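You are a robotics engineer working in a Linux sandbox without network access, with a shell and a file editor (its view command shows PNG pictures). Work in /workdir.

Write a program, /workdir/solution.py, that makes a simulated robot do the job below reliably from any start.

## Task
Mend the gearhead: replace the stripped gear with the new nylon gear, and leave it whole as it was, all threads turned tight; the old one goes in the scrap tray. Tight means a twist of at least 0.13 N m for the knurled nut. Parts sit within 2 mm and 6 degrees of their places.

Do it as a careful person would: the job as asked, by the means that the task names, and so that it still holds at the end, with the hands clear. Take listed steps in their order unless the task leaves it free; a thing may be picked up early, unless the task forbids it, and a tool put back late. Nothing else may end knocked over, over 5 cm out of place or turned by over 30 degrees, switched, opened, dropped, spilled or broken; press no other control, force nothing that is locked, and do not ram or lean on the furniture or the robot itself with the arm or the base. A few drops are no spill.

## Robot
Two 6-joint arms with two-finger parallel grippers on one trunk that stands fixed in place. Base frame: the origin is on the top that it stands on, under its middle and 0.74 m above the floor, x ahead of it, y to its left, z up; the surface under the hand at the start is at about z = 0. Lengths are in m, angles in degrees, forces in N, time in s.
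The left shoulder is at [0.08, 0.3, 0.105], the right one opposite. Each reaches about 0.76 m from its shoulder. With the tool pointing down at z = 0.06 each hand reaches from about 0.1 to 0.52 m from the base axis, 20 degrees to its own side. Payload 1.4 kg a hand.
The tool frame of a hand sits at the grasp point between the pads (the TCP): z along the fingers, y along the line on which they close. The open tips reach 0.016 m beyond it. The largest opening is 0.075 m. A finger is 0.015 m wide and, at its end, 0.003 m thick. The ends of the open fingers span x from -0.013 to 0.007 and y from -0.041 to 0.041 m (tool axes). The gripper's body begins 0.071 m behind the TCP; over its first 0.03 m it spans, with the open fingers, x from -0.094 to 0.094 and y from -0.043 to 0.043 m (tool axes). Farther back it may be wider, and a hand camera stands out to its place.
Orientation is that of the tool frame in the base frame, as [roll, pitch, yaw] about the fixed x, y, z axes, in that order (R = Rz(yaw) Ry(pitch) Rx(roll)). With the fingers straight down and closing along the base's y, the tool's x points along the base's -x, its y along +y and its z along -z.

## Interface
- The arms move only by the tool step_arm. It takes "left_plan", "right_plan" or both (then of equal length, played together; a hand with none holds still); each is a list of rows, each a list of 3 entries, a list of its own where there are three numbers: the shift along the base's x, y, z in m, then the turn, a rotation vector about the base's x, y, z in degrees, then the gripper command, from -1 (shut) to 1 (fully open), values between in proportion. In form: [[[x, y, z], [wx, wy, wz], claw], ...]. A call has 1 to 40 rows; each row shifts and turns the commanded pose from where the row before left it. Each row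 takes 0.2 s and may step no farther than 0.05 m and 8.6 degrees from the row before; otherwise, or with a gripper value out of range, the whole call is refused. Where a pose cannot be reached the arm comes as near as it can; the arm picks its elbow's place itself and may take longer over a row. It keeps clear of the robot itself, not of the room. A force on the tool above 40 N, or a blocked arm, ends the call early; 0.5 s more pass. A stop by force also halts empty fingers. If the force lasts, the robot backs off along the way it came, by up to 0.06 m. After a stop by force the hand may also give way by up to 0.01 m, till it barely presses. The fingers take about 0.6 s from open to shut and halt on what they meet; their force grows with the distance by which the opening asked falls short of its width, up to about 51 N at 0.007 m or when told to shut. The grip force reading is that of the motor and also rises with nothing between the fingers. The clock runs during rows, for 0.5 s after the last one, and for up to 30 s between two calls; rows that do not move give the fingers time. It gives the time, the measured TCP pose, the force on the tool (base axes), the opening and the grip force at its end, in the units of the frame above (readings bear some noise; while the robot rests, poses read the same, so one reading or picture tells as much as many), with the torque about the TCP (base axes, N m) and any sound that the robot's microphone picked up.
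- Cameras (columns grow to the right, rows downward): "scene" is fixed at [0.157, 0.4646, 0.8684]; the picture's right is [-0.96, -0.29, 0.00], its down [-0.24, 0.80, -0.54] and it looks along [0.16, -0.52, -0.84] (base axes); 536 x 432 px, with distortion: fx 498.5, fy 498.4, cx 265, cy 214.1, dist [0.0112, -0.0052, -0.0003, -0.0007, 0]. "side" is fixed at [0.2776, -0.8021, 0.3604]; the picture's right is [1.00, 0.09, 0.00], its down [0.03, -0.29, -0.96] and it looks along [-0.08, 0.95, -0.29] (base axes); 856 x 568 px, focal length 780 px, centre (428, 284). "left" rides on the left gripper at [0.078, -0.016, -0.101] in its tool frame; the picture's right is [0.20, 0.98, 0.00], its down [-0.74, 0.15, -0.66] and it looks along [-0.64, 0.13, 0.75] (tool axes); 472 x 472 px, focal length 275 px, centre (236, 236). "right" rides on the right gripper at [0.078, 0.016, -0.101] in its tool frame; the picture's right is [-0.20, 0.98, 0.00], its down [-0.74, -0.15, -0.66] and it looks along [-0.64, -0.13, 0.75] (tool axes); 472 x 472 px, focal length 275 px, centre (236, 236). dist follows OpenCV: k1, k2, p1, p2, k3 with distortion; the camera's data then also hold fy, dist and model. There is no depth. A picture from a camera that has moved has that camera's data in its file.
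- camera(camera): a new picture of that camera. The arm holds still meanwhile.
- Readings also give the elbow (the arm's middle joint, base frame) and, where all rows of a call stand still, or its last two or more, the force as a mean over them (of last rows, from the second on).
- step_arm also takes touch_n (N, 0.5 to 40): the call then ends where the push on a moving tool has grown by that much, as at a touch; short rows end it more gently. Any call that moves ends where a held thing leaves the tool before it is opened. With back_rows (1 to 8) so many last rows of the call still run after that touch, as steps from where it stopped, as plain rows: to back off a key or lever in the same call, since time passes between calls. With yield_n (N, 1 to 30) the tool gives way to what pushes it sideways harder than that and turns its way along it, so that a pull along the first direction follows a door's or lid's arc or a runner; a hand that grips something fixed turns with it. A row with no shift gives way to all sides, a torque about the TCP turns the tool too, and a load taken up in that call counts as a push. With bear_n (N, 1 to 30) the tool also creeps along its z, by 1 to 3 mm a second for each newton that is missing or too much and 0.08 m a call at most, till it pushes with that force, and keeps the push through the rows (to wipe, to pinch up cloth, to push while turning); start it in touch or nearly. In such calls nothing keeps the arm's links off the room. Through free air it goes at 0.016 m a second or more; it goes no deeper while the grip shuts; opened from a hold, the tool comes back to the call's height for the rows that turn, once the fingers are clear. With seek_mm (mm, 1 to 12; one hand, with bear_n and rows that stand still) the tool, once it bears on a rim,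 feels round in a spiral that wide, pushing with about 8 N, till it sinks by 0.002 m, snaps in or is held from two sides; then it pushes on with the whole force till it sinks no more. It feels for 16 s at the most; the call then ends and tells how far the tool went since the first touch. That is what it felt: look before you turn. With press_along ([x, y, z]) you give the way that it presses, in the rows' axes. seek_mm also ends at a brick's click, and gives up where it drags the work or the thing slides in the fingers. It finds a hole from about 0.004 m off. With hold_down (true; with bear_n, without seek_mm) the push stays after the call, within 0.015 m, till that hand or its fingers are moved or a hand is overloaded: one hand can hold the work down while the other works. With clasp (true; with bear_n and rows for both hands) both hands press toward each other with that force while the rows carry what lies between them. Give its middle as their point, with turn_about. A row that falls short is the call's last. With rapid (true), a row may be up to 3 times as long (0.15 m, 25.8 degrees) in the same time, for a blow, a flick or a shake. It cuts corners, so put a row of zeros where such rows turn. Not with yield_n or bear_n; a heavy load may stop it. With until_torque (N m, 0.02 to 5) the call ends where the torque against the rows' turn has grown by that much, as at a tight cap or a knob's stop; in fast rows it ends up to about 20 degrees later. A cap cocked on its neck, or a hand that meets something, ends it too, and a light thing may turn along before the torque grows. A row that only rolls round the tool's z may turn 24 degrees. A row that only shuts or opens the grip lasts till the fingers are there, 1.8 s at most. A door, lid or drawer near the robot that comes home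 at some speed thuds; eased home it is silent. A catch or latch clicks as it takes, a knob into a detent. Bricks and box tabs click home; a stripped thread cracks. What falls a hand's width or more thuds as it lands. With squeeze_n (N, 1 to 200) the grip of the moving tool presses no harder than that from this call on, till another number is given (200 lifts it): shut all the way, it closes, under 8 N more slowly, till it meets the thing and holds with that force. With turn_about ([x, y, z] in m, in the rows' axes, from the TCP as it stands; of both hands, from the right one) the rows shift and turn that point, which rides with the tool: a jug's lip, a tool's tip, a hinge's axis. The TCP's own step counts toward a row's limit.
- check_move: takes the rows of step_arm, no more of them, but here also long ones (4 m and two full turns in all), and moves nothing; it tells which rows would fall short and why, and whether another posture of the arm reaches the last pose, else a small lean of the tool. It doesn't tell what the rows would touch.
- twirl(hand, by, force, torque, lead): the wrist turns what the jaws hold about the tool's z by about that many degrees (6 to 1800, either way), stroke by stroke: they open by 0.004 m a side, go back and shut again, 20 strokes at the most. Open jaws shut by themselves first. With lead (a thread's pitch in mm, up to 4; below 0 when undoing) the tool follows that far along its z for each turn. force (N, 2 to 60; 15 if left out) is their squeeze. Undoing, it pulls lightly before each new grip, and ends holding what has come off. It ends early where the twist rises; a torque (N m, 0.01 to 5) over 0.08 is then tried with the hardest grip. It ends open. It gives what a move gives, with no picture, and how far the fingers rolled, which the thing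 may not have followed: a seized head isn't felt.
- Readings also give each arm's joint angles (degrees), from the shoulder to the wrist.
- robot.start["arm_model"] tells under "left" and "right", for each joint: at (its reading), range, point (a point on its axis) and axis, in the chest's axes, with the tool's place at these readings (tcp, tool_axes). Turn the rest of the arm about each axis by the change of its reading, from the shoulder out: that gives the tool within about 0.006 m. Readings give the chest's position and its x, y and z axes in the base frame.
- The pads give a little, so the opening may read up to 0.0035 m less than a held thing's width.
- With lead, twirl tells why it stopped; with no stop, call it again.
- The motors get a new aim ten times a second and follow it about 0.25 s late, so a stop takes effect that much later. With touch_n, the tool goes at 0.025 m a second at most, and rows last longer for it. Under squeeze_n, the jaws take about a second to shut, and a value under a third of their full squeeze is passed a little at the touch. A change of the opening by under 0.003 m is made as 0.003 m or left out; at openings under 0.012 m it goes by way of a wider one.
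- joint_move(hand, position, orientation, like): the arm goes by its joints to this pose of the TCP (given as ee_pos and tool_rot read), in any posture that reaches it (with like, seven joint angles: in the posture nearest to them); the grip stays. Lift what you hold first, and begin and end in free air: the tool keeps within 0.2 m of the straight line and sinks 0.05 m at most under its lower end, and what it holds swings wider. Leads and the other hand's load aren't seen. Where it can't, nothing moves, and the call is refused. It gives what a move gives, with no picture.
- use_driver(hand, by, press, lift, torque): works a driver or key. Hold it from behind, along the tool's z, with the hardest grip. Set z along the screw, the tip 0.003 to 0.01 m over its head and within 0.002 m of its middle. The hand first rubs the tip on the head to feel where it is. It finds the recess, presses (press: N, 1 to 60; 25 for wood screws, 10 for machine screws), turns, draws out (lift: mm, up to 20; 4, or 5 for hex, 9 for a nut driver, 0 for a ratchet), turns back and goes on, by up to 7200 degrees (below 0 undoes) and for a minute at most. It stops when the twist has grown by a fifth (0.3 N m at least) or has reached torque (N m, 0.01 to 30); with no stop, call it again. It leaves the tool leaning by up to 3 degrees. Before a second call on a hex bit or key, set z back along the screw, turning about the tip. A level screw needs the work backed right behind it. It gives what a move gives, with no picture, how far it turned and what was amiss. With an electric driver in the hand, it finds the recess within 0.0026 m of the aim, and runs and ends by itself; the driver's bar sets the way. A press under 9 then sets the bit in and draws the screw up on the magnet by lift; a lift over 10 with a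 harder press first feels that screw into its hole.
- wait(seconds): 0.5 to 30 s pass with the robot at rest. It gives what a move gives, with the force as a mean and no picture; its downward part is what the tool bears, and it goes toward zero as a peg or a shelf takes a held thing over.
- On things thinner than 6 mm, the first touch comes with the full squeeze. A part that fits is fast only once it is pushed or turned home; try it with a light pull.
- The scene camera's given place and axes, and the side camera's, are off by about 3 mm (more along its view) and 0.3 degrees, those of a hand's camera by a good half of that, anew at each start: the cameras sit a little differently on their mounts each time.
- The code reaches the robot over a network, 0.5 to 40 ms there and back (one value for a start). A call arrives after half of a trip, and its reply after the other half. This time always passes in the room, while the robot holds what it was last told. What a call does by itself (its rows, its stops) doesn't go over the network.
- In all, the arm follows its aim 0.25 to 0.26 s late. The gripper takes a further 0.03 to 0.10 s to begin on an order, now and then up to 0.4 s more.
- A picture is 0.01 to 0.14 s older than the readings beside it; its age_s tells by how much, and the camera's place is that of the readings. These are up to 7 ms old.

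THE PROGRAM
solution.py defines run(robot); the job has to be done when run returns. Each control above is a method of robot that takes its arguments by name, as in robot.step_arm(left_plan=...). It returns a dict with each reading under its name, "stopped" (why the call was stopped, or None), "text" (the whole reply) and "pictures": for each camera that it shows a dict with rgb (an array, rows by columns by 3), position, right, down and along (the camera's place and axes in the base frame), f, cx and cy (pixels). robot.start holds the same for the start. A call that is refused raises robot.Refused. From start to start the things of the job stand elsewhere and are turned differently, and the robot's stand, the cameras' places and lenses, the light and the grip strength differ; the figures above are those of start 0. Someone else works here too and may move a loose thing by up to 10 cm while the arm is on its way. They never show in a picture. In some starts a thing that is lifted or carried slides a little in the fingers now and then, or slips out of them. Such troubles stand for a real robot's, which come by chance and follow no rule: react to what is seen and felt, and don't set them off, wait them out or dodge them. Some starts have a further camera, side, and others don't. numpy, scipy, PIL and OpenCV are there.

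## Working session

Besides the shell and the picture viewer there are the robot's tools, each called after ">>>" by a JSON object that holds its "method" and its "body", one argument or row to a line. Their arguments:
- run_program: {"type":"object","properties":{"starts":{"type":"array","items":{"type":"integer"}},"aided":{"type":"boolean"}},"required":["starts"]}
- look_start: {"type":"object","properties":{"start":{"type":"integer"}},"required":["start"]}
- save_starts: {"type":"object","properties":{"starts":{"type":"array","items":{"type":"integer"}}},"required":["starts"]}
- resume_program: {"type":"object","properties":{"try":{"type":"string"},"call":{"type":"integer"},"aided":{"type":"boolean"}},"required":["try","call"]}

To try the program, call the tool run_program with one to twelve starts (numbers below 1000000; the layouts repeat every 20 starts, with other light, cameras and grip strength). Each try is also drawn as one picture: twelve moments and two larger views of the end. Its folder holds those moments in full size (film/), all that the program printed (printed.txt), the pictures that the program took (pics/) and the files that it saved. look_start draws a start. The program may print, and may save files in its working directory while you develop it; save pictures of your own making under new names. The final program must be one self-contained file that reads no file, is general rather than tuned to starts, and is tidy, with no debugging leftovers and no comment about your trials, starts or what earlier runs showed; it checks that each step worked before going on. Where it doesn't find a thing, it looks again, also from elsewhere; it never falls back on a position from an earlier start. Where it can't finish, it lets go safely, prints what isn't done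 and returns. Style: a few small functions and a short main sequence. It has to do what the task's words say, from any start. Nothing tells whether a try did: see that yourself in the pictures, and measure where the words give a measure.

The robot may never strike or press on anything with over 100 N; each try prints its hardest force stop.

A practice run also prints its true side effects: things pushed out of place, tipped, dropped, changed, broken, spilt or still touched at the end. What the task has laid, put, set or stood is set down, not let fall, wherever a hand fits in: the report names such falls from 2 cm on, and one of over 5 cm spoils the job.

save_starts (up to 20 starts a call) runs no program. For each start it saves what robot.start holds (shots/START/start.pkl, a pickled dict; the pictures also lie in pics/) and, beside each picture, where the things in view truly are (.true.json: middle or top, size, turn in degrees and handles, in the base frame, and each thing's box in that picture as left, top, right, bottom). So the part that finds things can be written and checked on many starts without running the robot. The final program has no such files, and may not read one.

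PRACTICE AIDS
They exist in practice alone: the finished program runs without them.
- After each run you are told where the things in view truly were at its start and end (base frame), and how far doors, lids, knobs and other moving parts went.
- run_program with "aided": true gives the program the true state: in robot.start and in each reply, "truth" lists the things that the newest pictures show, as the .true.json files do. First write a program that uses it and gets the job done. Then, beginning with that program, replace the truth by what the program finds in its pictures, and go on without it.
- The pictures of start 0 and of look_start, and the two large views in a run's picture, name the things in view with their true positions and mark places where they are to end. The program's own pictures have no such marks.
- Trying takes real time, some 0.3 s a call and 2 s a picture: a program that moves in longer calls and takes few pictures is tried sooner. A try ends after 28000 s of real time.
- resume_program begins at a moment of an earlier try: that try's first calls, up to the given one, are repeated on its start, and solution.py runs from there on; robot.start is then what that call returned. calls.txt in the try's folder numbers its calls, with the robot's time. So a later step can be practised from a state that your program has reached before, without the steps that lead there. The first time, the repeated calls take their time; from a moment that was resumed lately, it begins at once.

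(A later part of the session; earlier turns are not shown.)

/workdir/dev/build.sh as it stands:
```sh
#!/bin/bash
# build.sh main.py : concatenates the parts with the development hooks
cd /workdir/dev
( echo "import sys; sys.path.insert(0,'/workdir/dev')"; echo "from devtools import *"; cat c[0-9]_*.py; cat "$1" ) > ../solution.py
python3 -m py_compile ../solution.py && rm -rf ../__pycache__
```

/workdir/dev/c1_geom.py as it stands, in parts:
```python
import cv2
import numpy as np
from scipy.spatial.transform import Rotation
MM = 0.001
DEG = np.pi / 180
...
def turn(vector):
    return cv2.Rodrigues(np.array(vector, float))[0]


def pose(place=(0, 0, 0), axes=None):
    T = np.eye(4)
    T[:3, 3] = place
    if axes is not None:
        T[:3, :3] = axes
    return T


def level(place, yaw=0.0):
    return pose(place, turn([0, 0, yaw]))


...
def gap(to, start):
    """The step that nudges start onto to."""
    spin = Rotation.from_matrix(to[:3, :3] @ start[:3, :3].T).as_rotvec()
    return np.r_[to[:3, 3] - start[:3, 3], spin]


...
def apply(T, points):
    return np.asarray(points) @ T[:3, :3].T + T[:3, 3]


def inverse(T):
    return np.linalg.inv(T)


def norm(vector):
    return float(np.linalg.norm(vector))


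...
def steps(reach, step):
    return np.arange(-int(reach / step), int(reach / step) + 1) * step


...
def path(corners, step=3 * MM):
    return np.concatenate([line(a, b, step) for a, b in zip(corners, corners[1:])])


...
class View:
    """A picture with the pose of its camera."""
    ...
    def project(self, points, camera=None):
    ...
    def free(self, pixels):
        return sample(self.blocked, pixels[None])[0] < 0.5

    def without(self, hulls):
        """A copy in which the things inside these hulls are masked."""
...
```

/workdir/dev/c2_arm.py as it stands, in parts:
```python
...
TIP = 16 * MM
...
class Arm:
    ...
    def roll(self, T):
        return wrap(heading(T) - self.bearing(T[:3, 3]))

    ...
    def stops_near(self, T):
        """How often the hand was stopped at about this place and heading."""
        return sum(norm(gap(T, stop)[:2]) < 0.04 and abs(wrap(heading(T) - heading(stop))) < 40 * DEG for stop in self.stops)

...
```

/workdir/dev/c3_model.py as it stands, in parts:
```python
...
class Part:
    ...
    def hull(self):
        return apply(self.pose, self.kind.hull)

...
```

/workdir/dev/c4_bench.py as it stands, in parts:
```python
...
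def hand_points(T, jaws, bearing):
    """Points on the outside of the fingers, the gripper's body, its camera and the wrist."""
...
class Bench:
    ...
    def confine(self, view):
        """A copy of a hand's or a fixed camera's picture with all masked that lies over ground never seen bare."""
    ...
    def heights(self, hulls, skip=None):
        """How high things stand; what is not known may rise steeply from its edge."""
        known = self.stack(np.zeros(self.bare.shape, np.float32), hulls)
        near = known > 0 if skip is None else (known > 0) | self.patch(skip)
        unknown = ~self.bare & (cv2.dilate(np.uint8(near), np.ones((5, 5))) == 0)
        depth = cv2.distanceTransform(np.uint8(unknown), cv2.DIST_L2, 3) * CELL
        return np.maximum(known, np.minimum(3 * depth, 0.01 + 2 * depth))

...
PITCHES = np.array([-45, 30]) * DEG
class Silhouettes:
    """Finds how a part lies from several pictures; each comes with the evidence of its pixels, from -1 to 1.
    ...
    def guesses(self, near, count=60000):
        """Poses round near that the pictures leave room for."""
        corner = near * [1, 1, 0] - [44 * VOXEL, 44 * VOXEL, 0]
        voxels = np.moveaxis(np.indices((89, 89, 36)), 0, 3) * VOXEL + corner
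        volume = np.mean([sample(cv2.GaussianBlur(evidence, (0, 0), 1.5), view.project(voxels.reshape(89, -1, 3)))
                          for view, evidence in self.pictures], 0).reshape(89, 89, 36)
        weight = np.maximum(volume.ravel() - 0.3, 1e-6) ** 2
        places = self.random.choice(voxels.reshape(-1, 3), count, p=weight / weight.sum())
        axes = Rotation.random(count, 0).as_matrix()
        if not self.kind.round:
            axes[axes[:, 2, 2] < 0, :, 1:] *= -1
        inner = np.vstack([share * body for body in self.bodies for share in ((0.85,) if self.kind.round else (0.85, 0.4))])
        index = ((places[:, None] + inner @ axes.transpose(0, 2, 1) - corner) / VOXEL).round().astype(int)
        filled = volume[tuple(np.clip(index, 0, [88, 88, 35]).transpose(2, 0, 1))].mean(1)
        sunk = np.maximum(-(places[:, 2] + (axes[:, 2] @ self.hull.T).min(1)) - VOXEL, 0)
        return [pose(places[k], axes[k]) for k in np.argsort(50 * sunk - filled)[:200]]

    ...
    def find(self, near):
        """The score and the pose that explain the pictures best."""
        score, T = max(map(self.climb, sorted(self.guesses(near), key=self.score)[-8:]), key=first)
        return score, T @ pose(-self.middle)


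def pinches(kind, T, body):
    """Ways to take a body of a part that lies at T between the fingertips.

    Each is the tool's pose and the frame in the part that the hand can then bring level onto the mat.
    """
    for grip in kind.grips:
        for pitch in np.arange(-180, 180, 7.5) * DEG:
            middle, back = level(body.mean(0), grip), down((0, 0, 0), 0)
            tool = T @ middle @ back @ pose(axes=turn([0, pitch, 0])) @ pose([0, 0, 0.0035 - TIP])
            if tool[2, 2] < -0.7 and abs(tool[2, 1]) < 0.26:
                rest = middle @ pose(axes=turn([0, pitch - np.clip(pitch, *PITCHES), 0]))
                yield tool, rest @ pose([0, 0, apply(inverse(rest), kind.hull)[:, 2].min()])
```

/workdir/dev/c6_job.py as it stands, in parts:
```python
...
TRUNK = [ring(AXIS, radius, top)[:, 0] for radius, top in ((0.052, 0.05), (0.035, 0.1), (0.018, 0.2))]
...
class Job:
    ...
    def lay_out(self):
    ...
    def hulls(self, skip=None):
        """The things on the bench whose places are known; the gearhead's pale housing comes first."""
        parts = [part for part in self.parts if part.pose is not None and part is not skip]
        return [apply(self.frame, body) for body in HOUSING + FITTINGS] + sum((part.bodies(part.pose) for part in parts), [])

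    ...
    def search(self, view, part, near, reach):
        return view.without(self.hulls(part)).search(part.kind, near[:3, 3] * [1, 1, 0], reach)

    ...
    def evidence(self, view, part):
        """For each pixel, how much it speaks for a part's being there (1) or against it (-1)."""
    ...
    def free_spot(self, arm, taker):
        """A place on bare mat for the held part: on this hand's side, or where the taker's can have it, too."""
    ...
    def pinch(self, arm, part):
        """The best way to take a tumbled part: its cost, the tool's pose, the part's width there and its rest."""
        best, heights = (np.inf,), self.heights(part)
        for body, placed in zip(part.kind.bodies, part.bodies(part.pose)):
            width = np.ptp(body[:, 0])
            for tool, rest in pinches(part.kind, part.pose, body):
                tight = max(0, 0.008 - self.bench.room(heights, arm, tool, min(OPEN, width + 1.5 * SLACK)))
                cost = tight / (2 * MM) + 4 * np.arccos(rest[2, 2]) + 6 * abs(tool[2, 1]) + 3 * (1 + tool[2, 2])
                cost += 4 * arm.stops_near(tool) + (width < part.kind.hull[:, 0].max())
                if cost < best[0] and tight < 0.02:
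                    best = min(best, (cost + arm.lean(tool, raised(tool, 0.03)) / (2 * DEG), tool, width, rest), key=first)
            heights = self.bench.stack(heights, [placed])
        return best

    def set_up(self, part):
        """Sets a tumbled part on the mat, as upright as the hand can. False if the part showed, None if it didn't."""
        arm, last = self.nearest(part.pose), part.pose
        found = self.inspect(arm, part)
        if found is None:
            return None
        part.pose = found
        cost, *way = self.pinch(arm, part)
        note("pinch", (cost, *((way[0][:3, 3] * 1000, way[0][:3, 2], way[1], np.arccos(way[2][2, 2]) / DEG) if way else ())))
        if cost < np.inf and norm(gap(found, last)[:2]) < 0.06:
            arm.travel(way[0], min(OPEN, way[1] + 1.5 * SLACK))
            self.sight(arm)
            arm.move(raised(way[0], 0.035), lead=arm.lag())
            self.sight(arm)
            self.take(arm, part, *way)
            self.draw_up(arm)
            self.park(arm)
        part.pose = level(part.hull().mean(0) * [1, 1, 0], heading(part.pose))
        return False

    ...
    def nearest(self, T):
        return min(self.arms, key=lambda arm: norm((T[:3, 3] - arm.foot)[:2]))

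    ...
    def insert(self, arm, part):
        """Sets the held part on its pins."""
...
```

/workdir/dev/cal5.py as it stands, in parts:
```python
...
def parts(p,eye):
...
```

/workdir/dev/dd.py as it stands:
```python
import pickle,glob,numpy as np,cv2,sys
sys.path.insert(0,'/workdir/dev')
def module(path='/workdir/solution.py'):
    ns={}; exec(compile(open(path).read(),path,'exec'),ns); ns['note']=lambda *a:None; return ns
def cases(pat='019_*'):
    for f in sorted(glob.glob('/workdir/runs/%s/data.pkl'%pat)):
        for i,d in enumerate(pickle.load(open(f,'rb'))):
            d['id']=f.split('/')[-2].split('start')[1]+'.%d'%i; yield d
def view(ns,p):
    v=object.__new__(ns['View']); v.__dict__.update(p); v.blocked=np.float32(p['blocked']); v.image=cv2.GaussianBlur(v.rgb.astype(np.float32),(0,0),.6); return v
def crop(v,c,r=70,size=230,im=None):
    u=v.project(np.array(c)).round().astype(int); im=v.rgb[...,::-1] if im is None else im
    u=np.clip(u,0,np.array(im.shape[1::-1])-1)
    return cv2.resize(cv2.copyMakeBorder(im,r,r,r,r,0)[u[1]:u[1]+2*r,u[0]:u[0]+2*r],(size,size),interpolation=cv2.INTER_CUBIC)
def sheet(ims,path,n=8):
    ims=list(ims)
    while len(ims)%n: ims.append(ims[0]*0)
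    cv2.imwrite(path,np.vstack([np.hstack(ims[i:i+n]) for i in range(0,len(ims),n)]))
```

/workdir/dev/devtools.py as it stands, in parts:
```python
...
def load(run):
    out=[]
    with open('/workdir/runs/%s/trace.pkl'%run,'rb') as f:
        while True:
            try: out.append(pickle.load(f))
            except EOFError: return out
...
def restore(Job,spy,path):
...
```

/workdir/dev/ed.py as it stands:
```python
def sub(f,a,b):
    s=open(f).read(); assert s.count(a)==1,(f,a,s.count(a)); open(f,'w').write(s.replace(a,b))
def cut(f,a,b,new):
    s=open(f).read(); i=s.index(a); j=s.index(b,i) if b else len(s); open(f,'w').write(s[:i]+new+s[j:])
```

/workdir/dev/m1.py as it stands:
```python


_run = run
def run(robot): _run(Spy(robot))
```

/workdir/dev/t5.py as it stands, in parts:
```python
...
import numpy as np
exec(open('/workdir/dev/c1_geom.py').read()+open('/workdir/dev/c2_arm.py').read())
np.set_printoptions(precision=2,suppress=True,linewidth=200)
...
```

```bash
cd /workdir/dev; python3 - <<'E'
from ed import *
f='c4_bench.py'
sub(f,"axes = Rotation.random(count, 0).as_matrix()","axes = Rotation.from_quat(self.random.normal(size=(count, 4))).as_matrix()")
sub(f,"weight = np.maximum(volume.ravel() - 0.3, 1e-6) ** 2","weight = np.maximum(volume.ravel().astype(float) - 0.3, 1e-6) ** 2")
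sub(f,"apply(inverse(rest), kind.hull)[:, 2].min()])","apply(inverse(rest), kind.hull)[:, 2].min() - 0.003])")
f='c6_job.py'
sub(f,"norm(gap(found, last)[:2]) < 0.06:","norm((part.hull().mean(0) - last[:3, 3])[:2]) < 0.025:")
sub(f,"cost += 4 * arm.stops_near(tool) + (width","cost += 0.3 * abs(arm.roll(tool)) + 4 * arm.stops_near(tool) + (width")
E
cat > t12.py <<'E'
"""tumbled finder, pinch plan and hunt scores on the drop data"""
from dd import *
import time,devtools
ns=module(); globals().update({k:v for k,v in ns.items() if not k.startswith('__') and k not in('run','log','load','save')})
class Rb:
    class Refused(Exception): pass
def job_of(d):
    r=Rb(); r.start=devtools.load('019_start'+d['id'].split('.')[0])[0][2] if d['id'].split('.')[0] not in S else S[d['id'].split('.')[0]]; S[d['id'].split('.')[0]]=r.start
    job=Job(r); job.frame=d['frame']; job.bench.bare=d['bare'].copy(); job.lay_out()
    for p,(n,T,f,s) in zip(job.parts,d['parts']): p.pose,p.fitted=T,f
    return job,job.parts[d['index']]
S={}
for d in cases():
    t=d['truth']
    if not t or t['centre'][2]<0 or sys.argv[1] not in d['name']: continue
    if d['name']=='nut' and t['centre'][2]>.01: continue
    job,part=job_of(d); tc=np.array(t['centre']); part.fitted=False; part.pose=level(tc*[1,1,0]+[.01,.01,0])
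    out=''
    if tc[2]<.03:
        for p in d['fixed']+d['after']:
            v=job.bench.confine(view(ns,p).without(TRUNK+[a.base for a in job.arms]))
            s,T=job.search(v,part,part.pose,.5); s2,T2=job.search(v,part,part.pose,.025)
            out+=' %.2f'%s2+('(F%.2f)'%s if s>.4 and norm((T[:3,3]-tc)[:2])>.03 else '')
    views=[view(ns,p) for p in d['close']+d['after']]; views=[v for v in views if v.free(v.project(tc)[None])[0]]
    if len(views)<2: print(d['id'],d['name'],'hunt',out); continue
    t0=time.time(); s,T=Silhouettes(part.kind,[(v,job.evidence(v,part)) for v in views],job.bench,job.heights(part)).find(part.pose[:3,3]); t1=time.time()
    e=norm(apply(T,[0,0,part.kind.hull[:,2].max()/2])-tc)*1000; tilt=np.degrees(np.arccos(T[2,2])); part.pose=T; arm=job.nearest(T)
    c,*w=job.pinch(arm,part); pl=''
    if w:
        pl='cost %.1f w%d tool %d slope %d left %d roll %d'%(c,w[1]*1000,np.arccos(-w[0][2,2])/DEG,w[0][2,1]/DEG,np.arccos(w[2][2,2])/DEG,arm.roll(w[0])/DEG)
        part.hold,part.rest,part.width,part.pose,arm.load=inverse(w[0])@T,w[2],w[1],None,part
        try: sp=job.free_spot(arm,None); pl+=' -> %s'%(sp[:3,3]*1000).round()
        except Trouble as x: pl+=' '+str(x)
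    print(d['id'],d['name'],'z%d'%(tc[2]*1000),'s %.2f err %.0f tilt %d/%d t %.1f %.1f'%(s,e,tilt,t['tilt'],t1-t0,time.time()-t1),'BAD'*int(e>18 or abs(tilt-t['tilt'])>15),pl,'|',out,flush=True)
E
bash build.sh m1.py; (OMP_NUM_THREADS=1 python3 t12.py gear > /tmp/g.txt 2>&1; OMP_NUM_THREADS=1 python3 t12.py cover >> /tmp/g.txt 2>&1) & OMP_NUM_THREADS=1 python3 t12.py nut; wait; cat /tmp/g.txt
```

```text
0.0 nut z7 s 0.88 err 4 tilt 90/0 t 1.6 0.2 BAD cost 3.4 w18 tool 45 slope -4 left 14 roll -19 -> [ 236. -166.    4.] |  0.98 0.85(F0.88) 1.00 0.00(F0.51) 1.00
1.1 nut z9 s 0.45 err 1 tilt 87/90 t 0.9 0.1  cost 5.0 w18 tool 17 slope 4 left 60 roll -45 -> [ 261. -226.   10.] |  0.92 0.94(F0.97) 0.00(F0.54) 0.00(F0.54) 0.00(F0.60)
12.2 nut z9 s 0.37 err 1 tilt 90/90 t 0.9 0.1  cost 4.3 w18 tool 38 slope -7 left 22 roll -3 -> [243. 101.   5.] |  0.90(F0.93) 0.95(F1.00) 0.00(F0.70) 0.00(F0.78) 0.00(F0.91)
12.3 nut z7 s 0.46 err 4 tilt 132/180 t 1.2 0.1 BAD  |  0.71(F0.93) 1.00 0.88 0.00(F0.68) 0.00(F0.86)
13.0 nut z7 s 1.08 err 4 tilt 88/180 t 0.9 0.1 BAD cost 7.4 w18 tool 16 slope -14 left 67 roll -13 -> [ 291. -272.   10.] |  0.86(F0.90) 0.16(F0.77) 1.00 0.00(F0.49) 1.00
13.1 nut z7 s 0.53 err 137 tilt 110/0 t 0.8 0.1 BAD cost 14.2 w18 tool 8 slope 8 left 82 roll 26 -> [ 292. -272.   12.] |  0.66(F0.89) 0.71 0.00(F0.58) 0.00(F0.52) 0.33
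16.1 nut z7 s 0.68 err 18 tilt 89/180 t 0.9 0.1 BAD cost 2.7 w18 tool 37 slope 3 left 7 roll 148 -> [ 275. -240.    4.] |  0.67 1.00(F1.00) 0.00(F0.62) 0.00(F0.54) 0.00(F0.41)
19.1 nut z7 s 0.58 err 7 tilt 90/180 t 1.2 0.2 BAD cost 3.3 w18 tool 15 slope 0 left 45 roll 0 -> [ 274. -224.    7.] |  0.00(F0.62) 0.71 0.00 0.00 0.99
19.2 nut hunt  0.00(F0.65) 0.29(F0.67) 0.00 0.00 0.00
19.3 nut z9 s 0.39 err 4 tilt 118/90 t 1.1 0.1 BAD cost 9.2 w18 tool 29 slope 5 left 60 roll -19 -> [ 275. -224.    9.] |  0.92 0.89 0.98 0.90 0.82
2.1 nut z7 s 0.94 err 10 tilt 127/180 t 1.7 0.1 BAD cost 8.7 w18 tool 38 slope -9 left 60 roll -17 -> [ 251. -146.   10.] |  0.26(F0.85) 1.00 1.00 1.00 1.00
3.0 nut hunt  0.95 0.87 0.42(F0.68) 0.00 0.79
4.1 nut z9 s 0.37 err 6 tilt 73/90 t 1.1 0.1 BAD cost 10.8 w18 tool 28 slope 3 left 0 roll -37 -> [ 204. -120.    3.] |  0.46(F0.72) 0.93 0.00(F0.50) 0.00(F0.51) 0.96
4.2 nut z9 s 0.35 err 2 tilt 90/90 t 1.4 0.1  cost 3.6 w18 tool 45 slope 5 left 14 roll -32 -> [238. 159.   4.] |  0.28(F0.69) 0.95 1.00 0.00(F0.58) 1.00
4.3 nut z7 s 0.73 err 3 tilt 90/180 t 1.1 0.2 BAD cost 2.0 w18 tool 22 slope 1 left 22 roll 0 -> [234. 162.   5.] |  0.70(F0.77) 1.00 1.00 0.00(F0.54) 0.00(F0.41)
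8.1 nut hunt  0.72(F0.98) 0.90 0.00(F0.58) 0.60 0.32(F0.64)
8.2 nut z9 s 0.43 err 8 tilt 90/90 t 0.9 0.1  cost 1.5 w18 tool 37 slope 0 left 7 roll -63 -> [275.  57.   4.] |  0.90 0.98 0.00(F0.57) 0.00(F0.41) 0.00(F0.62)
0.4 output gear z45 s 0.33 err 3 tilt 98/97 t 2.2 0.2  cost 3.2 w43 tool 24 slope -4 left 30 roll 52 -> [ 307. -280.    7.] | 
0.5 new gear z8 s 0.78 err 2 tilt 0/0 t 1.3 0.1  cost 1.4 w40 tool 0 slope 0 left 0 roll -3 -> [ 284. -272.    3.] |  1.00 1.00 0.00(F0.54) 0.00(F0.52) 1.00
1.4 output gear z51 s 0.52 err 4 tilt 7/0 t 1.9 0.3  cost 0.7 w43 tool 7 slope -4 left 0 roll 34 -> [ 316. -256.    3.] | 
1.5 new gear z8 s 0.82 err 1 tilt 0/0 t 1.6 0.1  cost 1.4 w40 tool 0 slope 0 left 0 roll -4 -> [ 316. -256.    3.] |  0.94 1.00 0.00 1.00 1.00
13.4 output gear z40 s 0.41 err 8 tilt 131/123 t 1.9 0.2  cost 11.1 w43 tool 45 slope -14 left 60 roll 22 -> [ 288. -295.   14.] | 
13.5 new gear z10 s 0.62 err 4 tilt 11/161 t 1.8 45.2 BAD cost 3.8 w40 tool 5 slope -3 left 0 roll 105 there is no room for the new gear |  0.88 0.38(F0.56) 1.00 1.00 0.65
16.4 output gear z49 s 0.42 err 17 tilt 50/54 t 1.9 0.2  cost 11.7 w7 tool 12 slope 0 left 7 roll -38 -> [ 343. -275.    4.] | 
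16.5 new gear z8 s 0.77 err 16 tilt 0/0 t 1.5 0.1  cost 1.4 w40 tool 0 slope 0 left 0 roll -11 -> [ 324. -248.    3.] |  0.77 0.70 0.00 1.00 1.00
19.4 output gear z51 s 0.40 err 6 tilt 11/0 t 1.9 0.3  cost 0.3 w43 tool 3 slope 0 left 0 roll 38 -> [ 372. -240.    3.] | 
19.5 new gear z8 s 1.00 err 5 tilt 0/0 t 1.5 0.1  cost 1.4 w40 tool 0 slope 0 left 0 roll 9 -> [ 228. -152.    3.] |  0.00 0.77 1.00 0.00 1.00
2.4 output gear z44 s 0.51 err 11 tilt 25/0 t 1.2 0.2 BAD cost 1.3 w43 tool 9 slope 8 left 0 roll -74 -> [ 340. -176.    3.] | 
2.5 stripped gear z39 s 0.46 err 9 tilt 8/0 t 1.8 30.3  cost 3.6 w40 tool 1 slope -1 left 0 roll 40 there is no room for the stripped gear | 
2.6 new gear z8 s 0.79 err 9 tilt 179/180 t 1.3 0.1  cost 7.8 w40 tool 30 slope 0 left 105 roll 13 -> [ 274. -177.   24.] |  0.96 0.00(F0.45) 0.00 0.00(F0.54) 0.95
8.4 output gear z46 s 0.29 err 8 tilt 90/90 t 1.9 0.1   | 
8.5 new gear z8 s 0.76 err 8 tilt 0/0 t 1.3 0.1  cost 1.3 w40 tool 0 slope 0 left 0 roll 3 -> [ 292. -240.    3.] |  1.00 1.00 0.00(F0.49) 0.00 1.00
12.4 cover z41 s 0.68 err 12 tilt 1/0 t 1.8 0.1  cost 2.8 w58 tool 1 slope 1 left 0 roll 43 -> [ 180. -112.    3.] | 
4.4 cover z76 s 0.70 err 6 tilt 1/0 t 1.9 0.0  cost 0.3 w58 tool 1 slope 1 left 0 roll -36 -> [268. 224.   3.] | 
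```

```bash
cd /workdir/dev; python3 - <<'E'
from ed import *
f='c4_bench.py'
cut(f,"def pinches(kind",None,'''def pinches(kind, T, body):
    """Ways to take a body of a part that lies at T between the fingertips.

    Each is the tool's pose and the frame in the part that the hand can then bring level onto the mat.
    """
    length = np.ptp(body[:, 2]) * kind.round
    for along, grip in itertools.product(steps(0.3 * length, 4 * MM), kind.grips):
        middle = level(body.mean(0) + [0, 0, along], grip)
        for pitch in np.arange(-180, 180, 7.5) * DEG:
            tool = middle @ pose(axes=turn([0, np.pi + pitch, 0])) @ pose([0, 0, 0.0035 - TIP])
            if (T @ tool)[2, 2] < -0.7 and abs((T @ tool)[2, 1]) < 0.26:
                rest = middle @ pose(axes=turn([0, pitch - np.clip(pitch, *PITCHES), 0]))
                lowest = min(apply(inverse(rest), kind.hull)[:, 2].min(), hand_points(inverse(rest) @ tool, 0, 0)[:, 2].min() - 0.004)
                yield T @ tool, rest @ pose([0, 0, lowest])
''')
sub('c1_geom.py',"import cv2\n","import itertools\n\nimport cv2\n")
sub('c6_job.py',"if cost < best[0] and tight < 0.02:","if cost < best[0] and tight < 0.02 and abs(arm.roll(tool)) < 100 * DEG:")
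E
head -8 c1_geom.py; bash build.sh m1.py; (OMP_NUM_THREADS=1 python3 t12.py gear > /tmp/g.txt 2>&1; OMP_NUM_THREADS=1 python3 t12.py cover >> /tmp/g.txt 2>&1) & OMP_NUM_THREADS=1 python3 t12.py nut | cut -d'|' -f1; wait; cat /tmp/g.txt | cut -d'|' -f1
cat > /tmp/v4.py <<'E'
import sys; sys.path.insert(0,'/workdir/dev')
from dd import *
import devtools
ns=module(); globals().update({k:v for k,v in ns.items() if not k.startswith('__') and k not in('run','log','load','save')})
class Rb:
    class Refused(Exception): pass
for run,cp,c0,tc in(('018_start108','cp05',257,[.445,-.118,0]),('018_start129','cp08',359,[.382,-.231,0])):
    job=devtools.restore(Job,Rb(),run+'/'+cp); part=job.output; part.fitted=False; part.pose=level(tc); ims=[]
    for i,(n,kw,r) in enumerate(devtools.load(run)):
        if i>c0 and n=='camera' and kw['camera']=='scene':
            v=job.bench.confine(View(r['pictures']['scene']).without(TRUNK+[a.base for a in job.arms]))
            s,T=job.search(v,part,part.pose,.5); s2,T2=job.search(v,part,part.pose,.04); print(run,i,'%.2f %.2f'%(s,s2),T[:3,3] if s else '')
            im=v.rgb[...,::-1].copy(); im[v.without(job.hulls(part)).blocked>0]//=2; cv2.imwrite('/tmp/o_%s.png'%run,im)
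E
python3 /tmp/v4.py; python3 -c "
import cv2,numpy as np
cv2.imwrite('/tmp/o.png',np.hstack([cv2.resize(cv2.imread('/tmp/o_018_start%d.png'%s),(700,560)) for s in(108,129)]))"
```

```text
import itertools

import cv2
import numpy as np
from scipy.spatial.transform import Rotation

MM = 0.001
DEG = np.pi / 180
0.0 nut z7 s 0.88 err 4 tilt 90/0 t 1.6 0.1 BAD cost 3.4 w18 tool 45 slope -4 left 14 roll -19 -> [ 236. -166.    3.] 
1.1 nut z9 s 0.45 err 1 tilt 87/90 t 0.9 0.1  cost 5.0 w18 tool 17 slope 4 left 60 roll -45 -> [ 261. -226.    7.] 
12.2 nut z9 s 0.37 err 1 tilt 90/90 t 0.9 0.1  cost 4.3 w18 tool 38 slope -7 left 22 roll -3 -> [243. 101.   3.] 
12.3 nut z7 s 0.46 err 4 tilt 132/180 t 1.3 0.1 BAD  
13.0 nut z7 s 1.08 err 4 tilt 88/180 t 1.0 0.1 BAD cost 7.4 w18 tool 16 slope -14 left 67 roll -13 -> [ 291. -272.    7.] 
13.1 nut z7 s 0.53 err 137 tilt 110/0 t 1.0 0.1 BAD cost 14.2 w18 tool 8 slope 8 left 82 roll 26 -> [ 292. -272.    9.] 
16.1 nut z7 s 0.68 err 18 tilt 89/180 t 1.0 0.1 BAD cost 3.1 w18 tool 44 slope -3 left 15 roll -31 -> [ 278. -241.    3.] 
19.1 nut z7 s 0.58 err 7 tilt 90/180 t 1.4 0.1 BAD cost 3.3 w18 tool 15 slope 0 left 45 roll 0 -> [ 274. -224.    5.] 
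19.2 nut hunt  0.00(F0.65) 0.29(F0.67) 0.00 0.00 0.00
19.3 nut z9 s 0.39 err 4 tilt 118/90 t 1.3 0.1 BAD cost 9.2 w18 tool 29 slope 5 left 60 roll -19 -> [ 275. -224.    7.] 
2.1 nut z7 s 0.94 err 10 tilt 127/180 t 2.0 0.1 BAD cost 8.7 w18 tool 38 slope -9 left 60 roll -17 -> [ 251. -146.    7.] 
3.0 nut hunt  0.95 0.87 0.42(F0.68) 0.00 0.79
4.1 nut z9 s 0.37 err 6 tilt 73/90 t 1.2 0.1 BAD cost 10.8 w18 tool 28 slope 3 left 0 roll -37 -> [ 204. -120.    3.] 
4.2 nut z9 s 0.35 err 2 tilt 90/90 t 1.6 0.1  cost 3.6 w18 tool 45 slope 5 left 14 roll -32 -> [238. 160.   3.] 
4.3 nut z7 s 0.73 err 3 tilt 90/180 t 1.3 0.1 BAD cost 2.0 w18 tool 22 slope 1 left 22 roll 0 -> [234. 162.   4.] 
8.1 nut hunt  0.72(F0.98) 0.90 0.00(F0.58) 0.60 0.32(F0.64)
8.2 nut z9 s 0.43 err 8 tilt 90/90 t 0.9 0.1  cost 1.5 w18 tool 37 slope 0 left 7 roll -63 -> [275.  57.   3.] 
0.4 output gear z45 s 0.33 err 3 tilt 98/97 t 2.2 0.3  cost 3.2 w43 tool 24 slope -4 left 30 roll 52 -> [ 307. -280.    4.] 
0.5 new gear z8 s 0.78 err 2 tilt 0/0 t 1.3 0.1  cost 1.4 w40 tool 0 slope 0 left 0 roll -3 -> [ 284. -272.    5.] 
1.4 output gear z51 s 0.52 err 4 tilt 7/0 t 2.1 0.8  cost 0.7 w43 tool 7 slope -4 left 0 roll 34 -> [ 316. -256.    0.] 
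1.5 new gear z8 s 0.82 err 1 tilt 0/0 t 1.7 0.1  cost 1.4 w40 tool 0 slope 0 left 0 roll -4 -> [ 316. -256.    5.] 
13.4 output gear z40 s 0.41 err 8 tilt 131/123 t 2.0 0.3  cost 11.1 w43 tool 45 slope -14 left 60 roll 22 -> [ 288. -295.   11.] 
13.5 new gear z10 s 0.62 err 4 tilt 11/161 t 2.1 0.1 BAD cost 3.8 w40 tool 34 slope 3 left 0 roll -77 -> [ 284. -280.    9.] 
16.4 output gear z49 s 0.42 err 17 tilt 50/54 t 2.1 0.3  cost 7.9 w7 tool 20 slope 0 left 0 roll -39 -> [ 340. -272.    0.] 
16.5 new gear z8 s 0.77 err 16 tilt 0/0 t 1.7 0.1  cost 1.4 w40 tool 0 slope 0 left 0 roll -11 -> [ 324. -248.    5.] 
19.4 output gear z51 s 0.40 err 6 tilt 11/0 t 2.0 0.8  cost 0.3 w43 tool 3 slope 0 left 0 roll 38 -> [ 372. -240.    0.] 
19.5 new gear z8 s 1.00 err 5 tilt 0/0 t 1.7 0.1  cost 1.4 w40 tool 0 slope 0 left 0 roll 9 -> [ 228. -152.    5.] 
2.4 output gear z44 s 0.51 err 11 tilt 25/0 t 1.4 0.4 BAD cost 1.3 w43 tool 9 slope 8 left 0 roll -74 -> [ 340. -176.    0.] 
2.5 stripped gear z39 s 0.46 err 9 tilt 8/0 t 2.0 0.1  cost 3.6 w40 tool 1 slope -1 left 0 roll 40 -> [ 348. -192.    6.] 
2.6 new gear z8 s 0.79 err 9 tilt 179/180 t 1.4 0.2  cost 7.8 w40 tool 30 slope 0 left 105 roll 13 -> [ 274. -177.   21.] 
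8.4 output gear z46 s 0.29 err 8 tilt 90/90 t 2.0 0.3  cost 15.1 w7 tool 11 slope -8 left 52 roll 69 -> [ 318. -281.    8.] 
8.5 new gear z8 s 0.76 err 8 tilt 0/0 t 1.4 0.1  cost 1.3 w40 tool 0 slope 0 left 0 roll 3 -> [ 292. -240.    5.] 
12.4 cover z41 s 0.68 err 12 tilt 1/0 t 1.8 0.0  cost 2.8 w58 tool 1 slope 1 left 0 roll 43 -> [ 180. -112.    0.] 
4.4 cover z76 s 0.70 err 6 tilt 1/0 t 1.9 0.0  cost 0.3 w58 tool 1 slope 1 left 0 roll -36 -> [268. 224.   0.] 
018_start108 263 0.71 0.68 [ 0.485 -0.107  0.   ]
018_start108 290 0.74 0.70 [ 0.485 -0.107  0.   ]
018_start129 361 0.70 0.00 [ 0.408 -0.037  0.   ]
```

View /tmp/o.png

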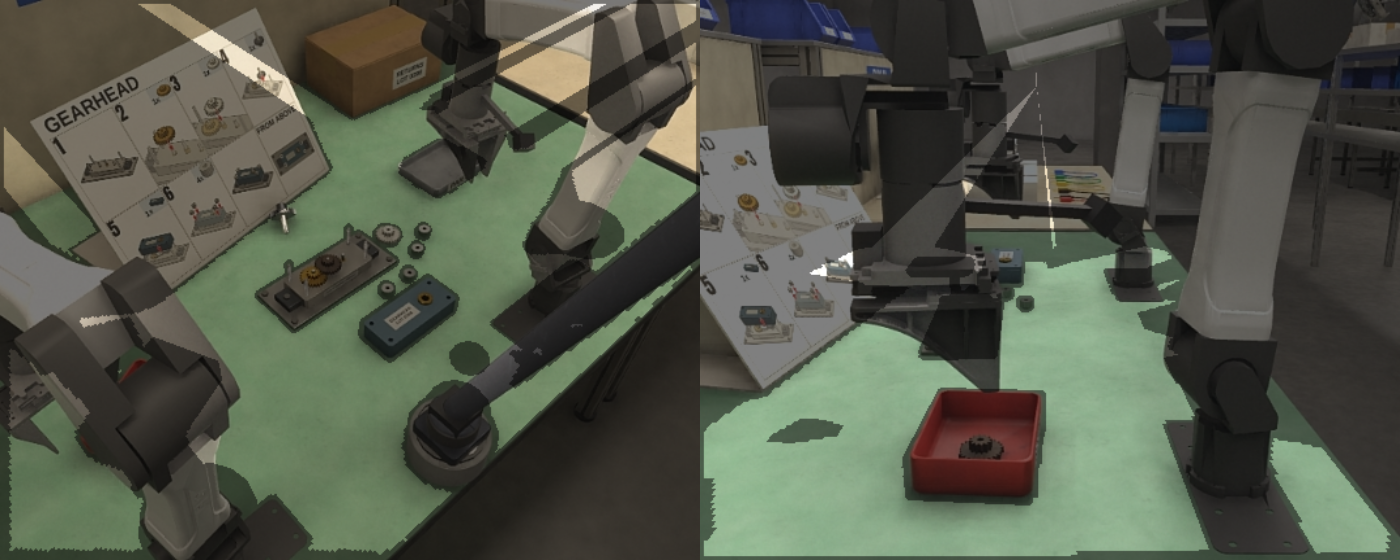

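```bash
cd /workdir; ls dev; wc -l dev/c*.py solution.py; cat dev/build.sh dev/final.sh; ls runs | tail -30
```

```text
S1.pkl
__pycache__
build.sh
c0_head.txt
c1_geom.py
c2_arm.py
c3_model.py
c4_bench.py
c5_nut.py
c6_job.py
c7_main.py
cal1.py
cal2.py
cal3.py
cal4.py
cal5.py
cal6.py
cal7.py
d1.py
data_013_start20.pkl
data_013_start24.pkl
data_013_start26.pkl
data_013_start35.pkl
dd.py
devtools.py
e1.py
e2.py
e3.py
e4.py
e5.py
e6.py
e7.py
e8.py
ed.py
fake.py
final.sh
fing.pkl
fits.py
grp.pkl
inject.py
kin.py
lay.py
lib0.py
m1.py
m2.py
mkcp.py
off.py
old
p1.py
p2.py
show.sh
slide.py
t1.py
t10.py
t11.py
t12.py
t2.py
t3.py
t4.py
t5.py
t6.py
t7.py
t8.py
t9.py
tw.py
tw2.py
tw3.py
vis0.py
weak.py
zoom.py
   358 dev/c1_geom.py
   282 dev/c2_arm.py
   137 dev/c3_model.py
   162 dev/c4_bench.py
    88 dev/c5_nut.py
   598 dev/c6_job.py
    17 dev/c7_main.py
    61 dev/cal1.py
    60 dev/cal2.py
    16 dev/cal3.py
    20 dev/cal4.py
    82 dev/cal5.py
    28 dev/cal6.py
    22 dev/cal7.py
  1648 solution.py
  3579 total
#!/bin/bash
# build.sh main.py : concatenates the parts with the development hooks
cd /workdir/dev
( echo "import sys; sys.path.insert(0,'/workdir/dev')"; echo "from devtools import *"; cat c[0-9]_*.py; cat "$1" ) > ../solution.py
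python3 -m py_compile ../solution.py && rm -rf ../__pycache__
#!/bin/bash
# final.sh : concatenates the parts without the development hooks
cd /workdir/dev
cat c0_head.txt c[1-9]_*.py | grep -v '^ *note(' > ../solution.py
python3 -m py_compile ../solution.py && rm -rf ../__pycache__
014_start45
014_start47
014_start50
014_start57
014_start58
018_start108
018_start110
018_start112
018_start115
018_start118
018_start119
018_start124
018_start127
018_start129
018_start131
018_start146
018_start57
019_start0
019_start1
019_start12
019_start13
019_start16
019_start19
019_start2
019_start3
019_start4
019_start8
020_start200
020_start201
020_start202
```

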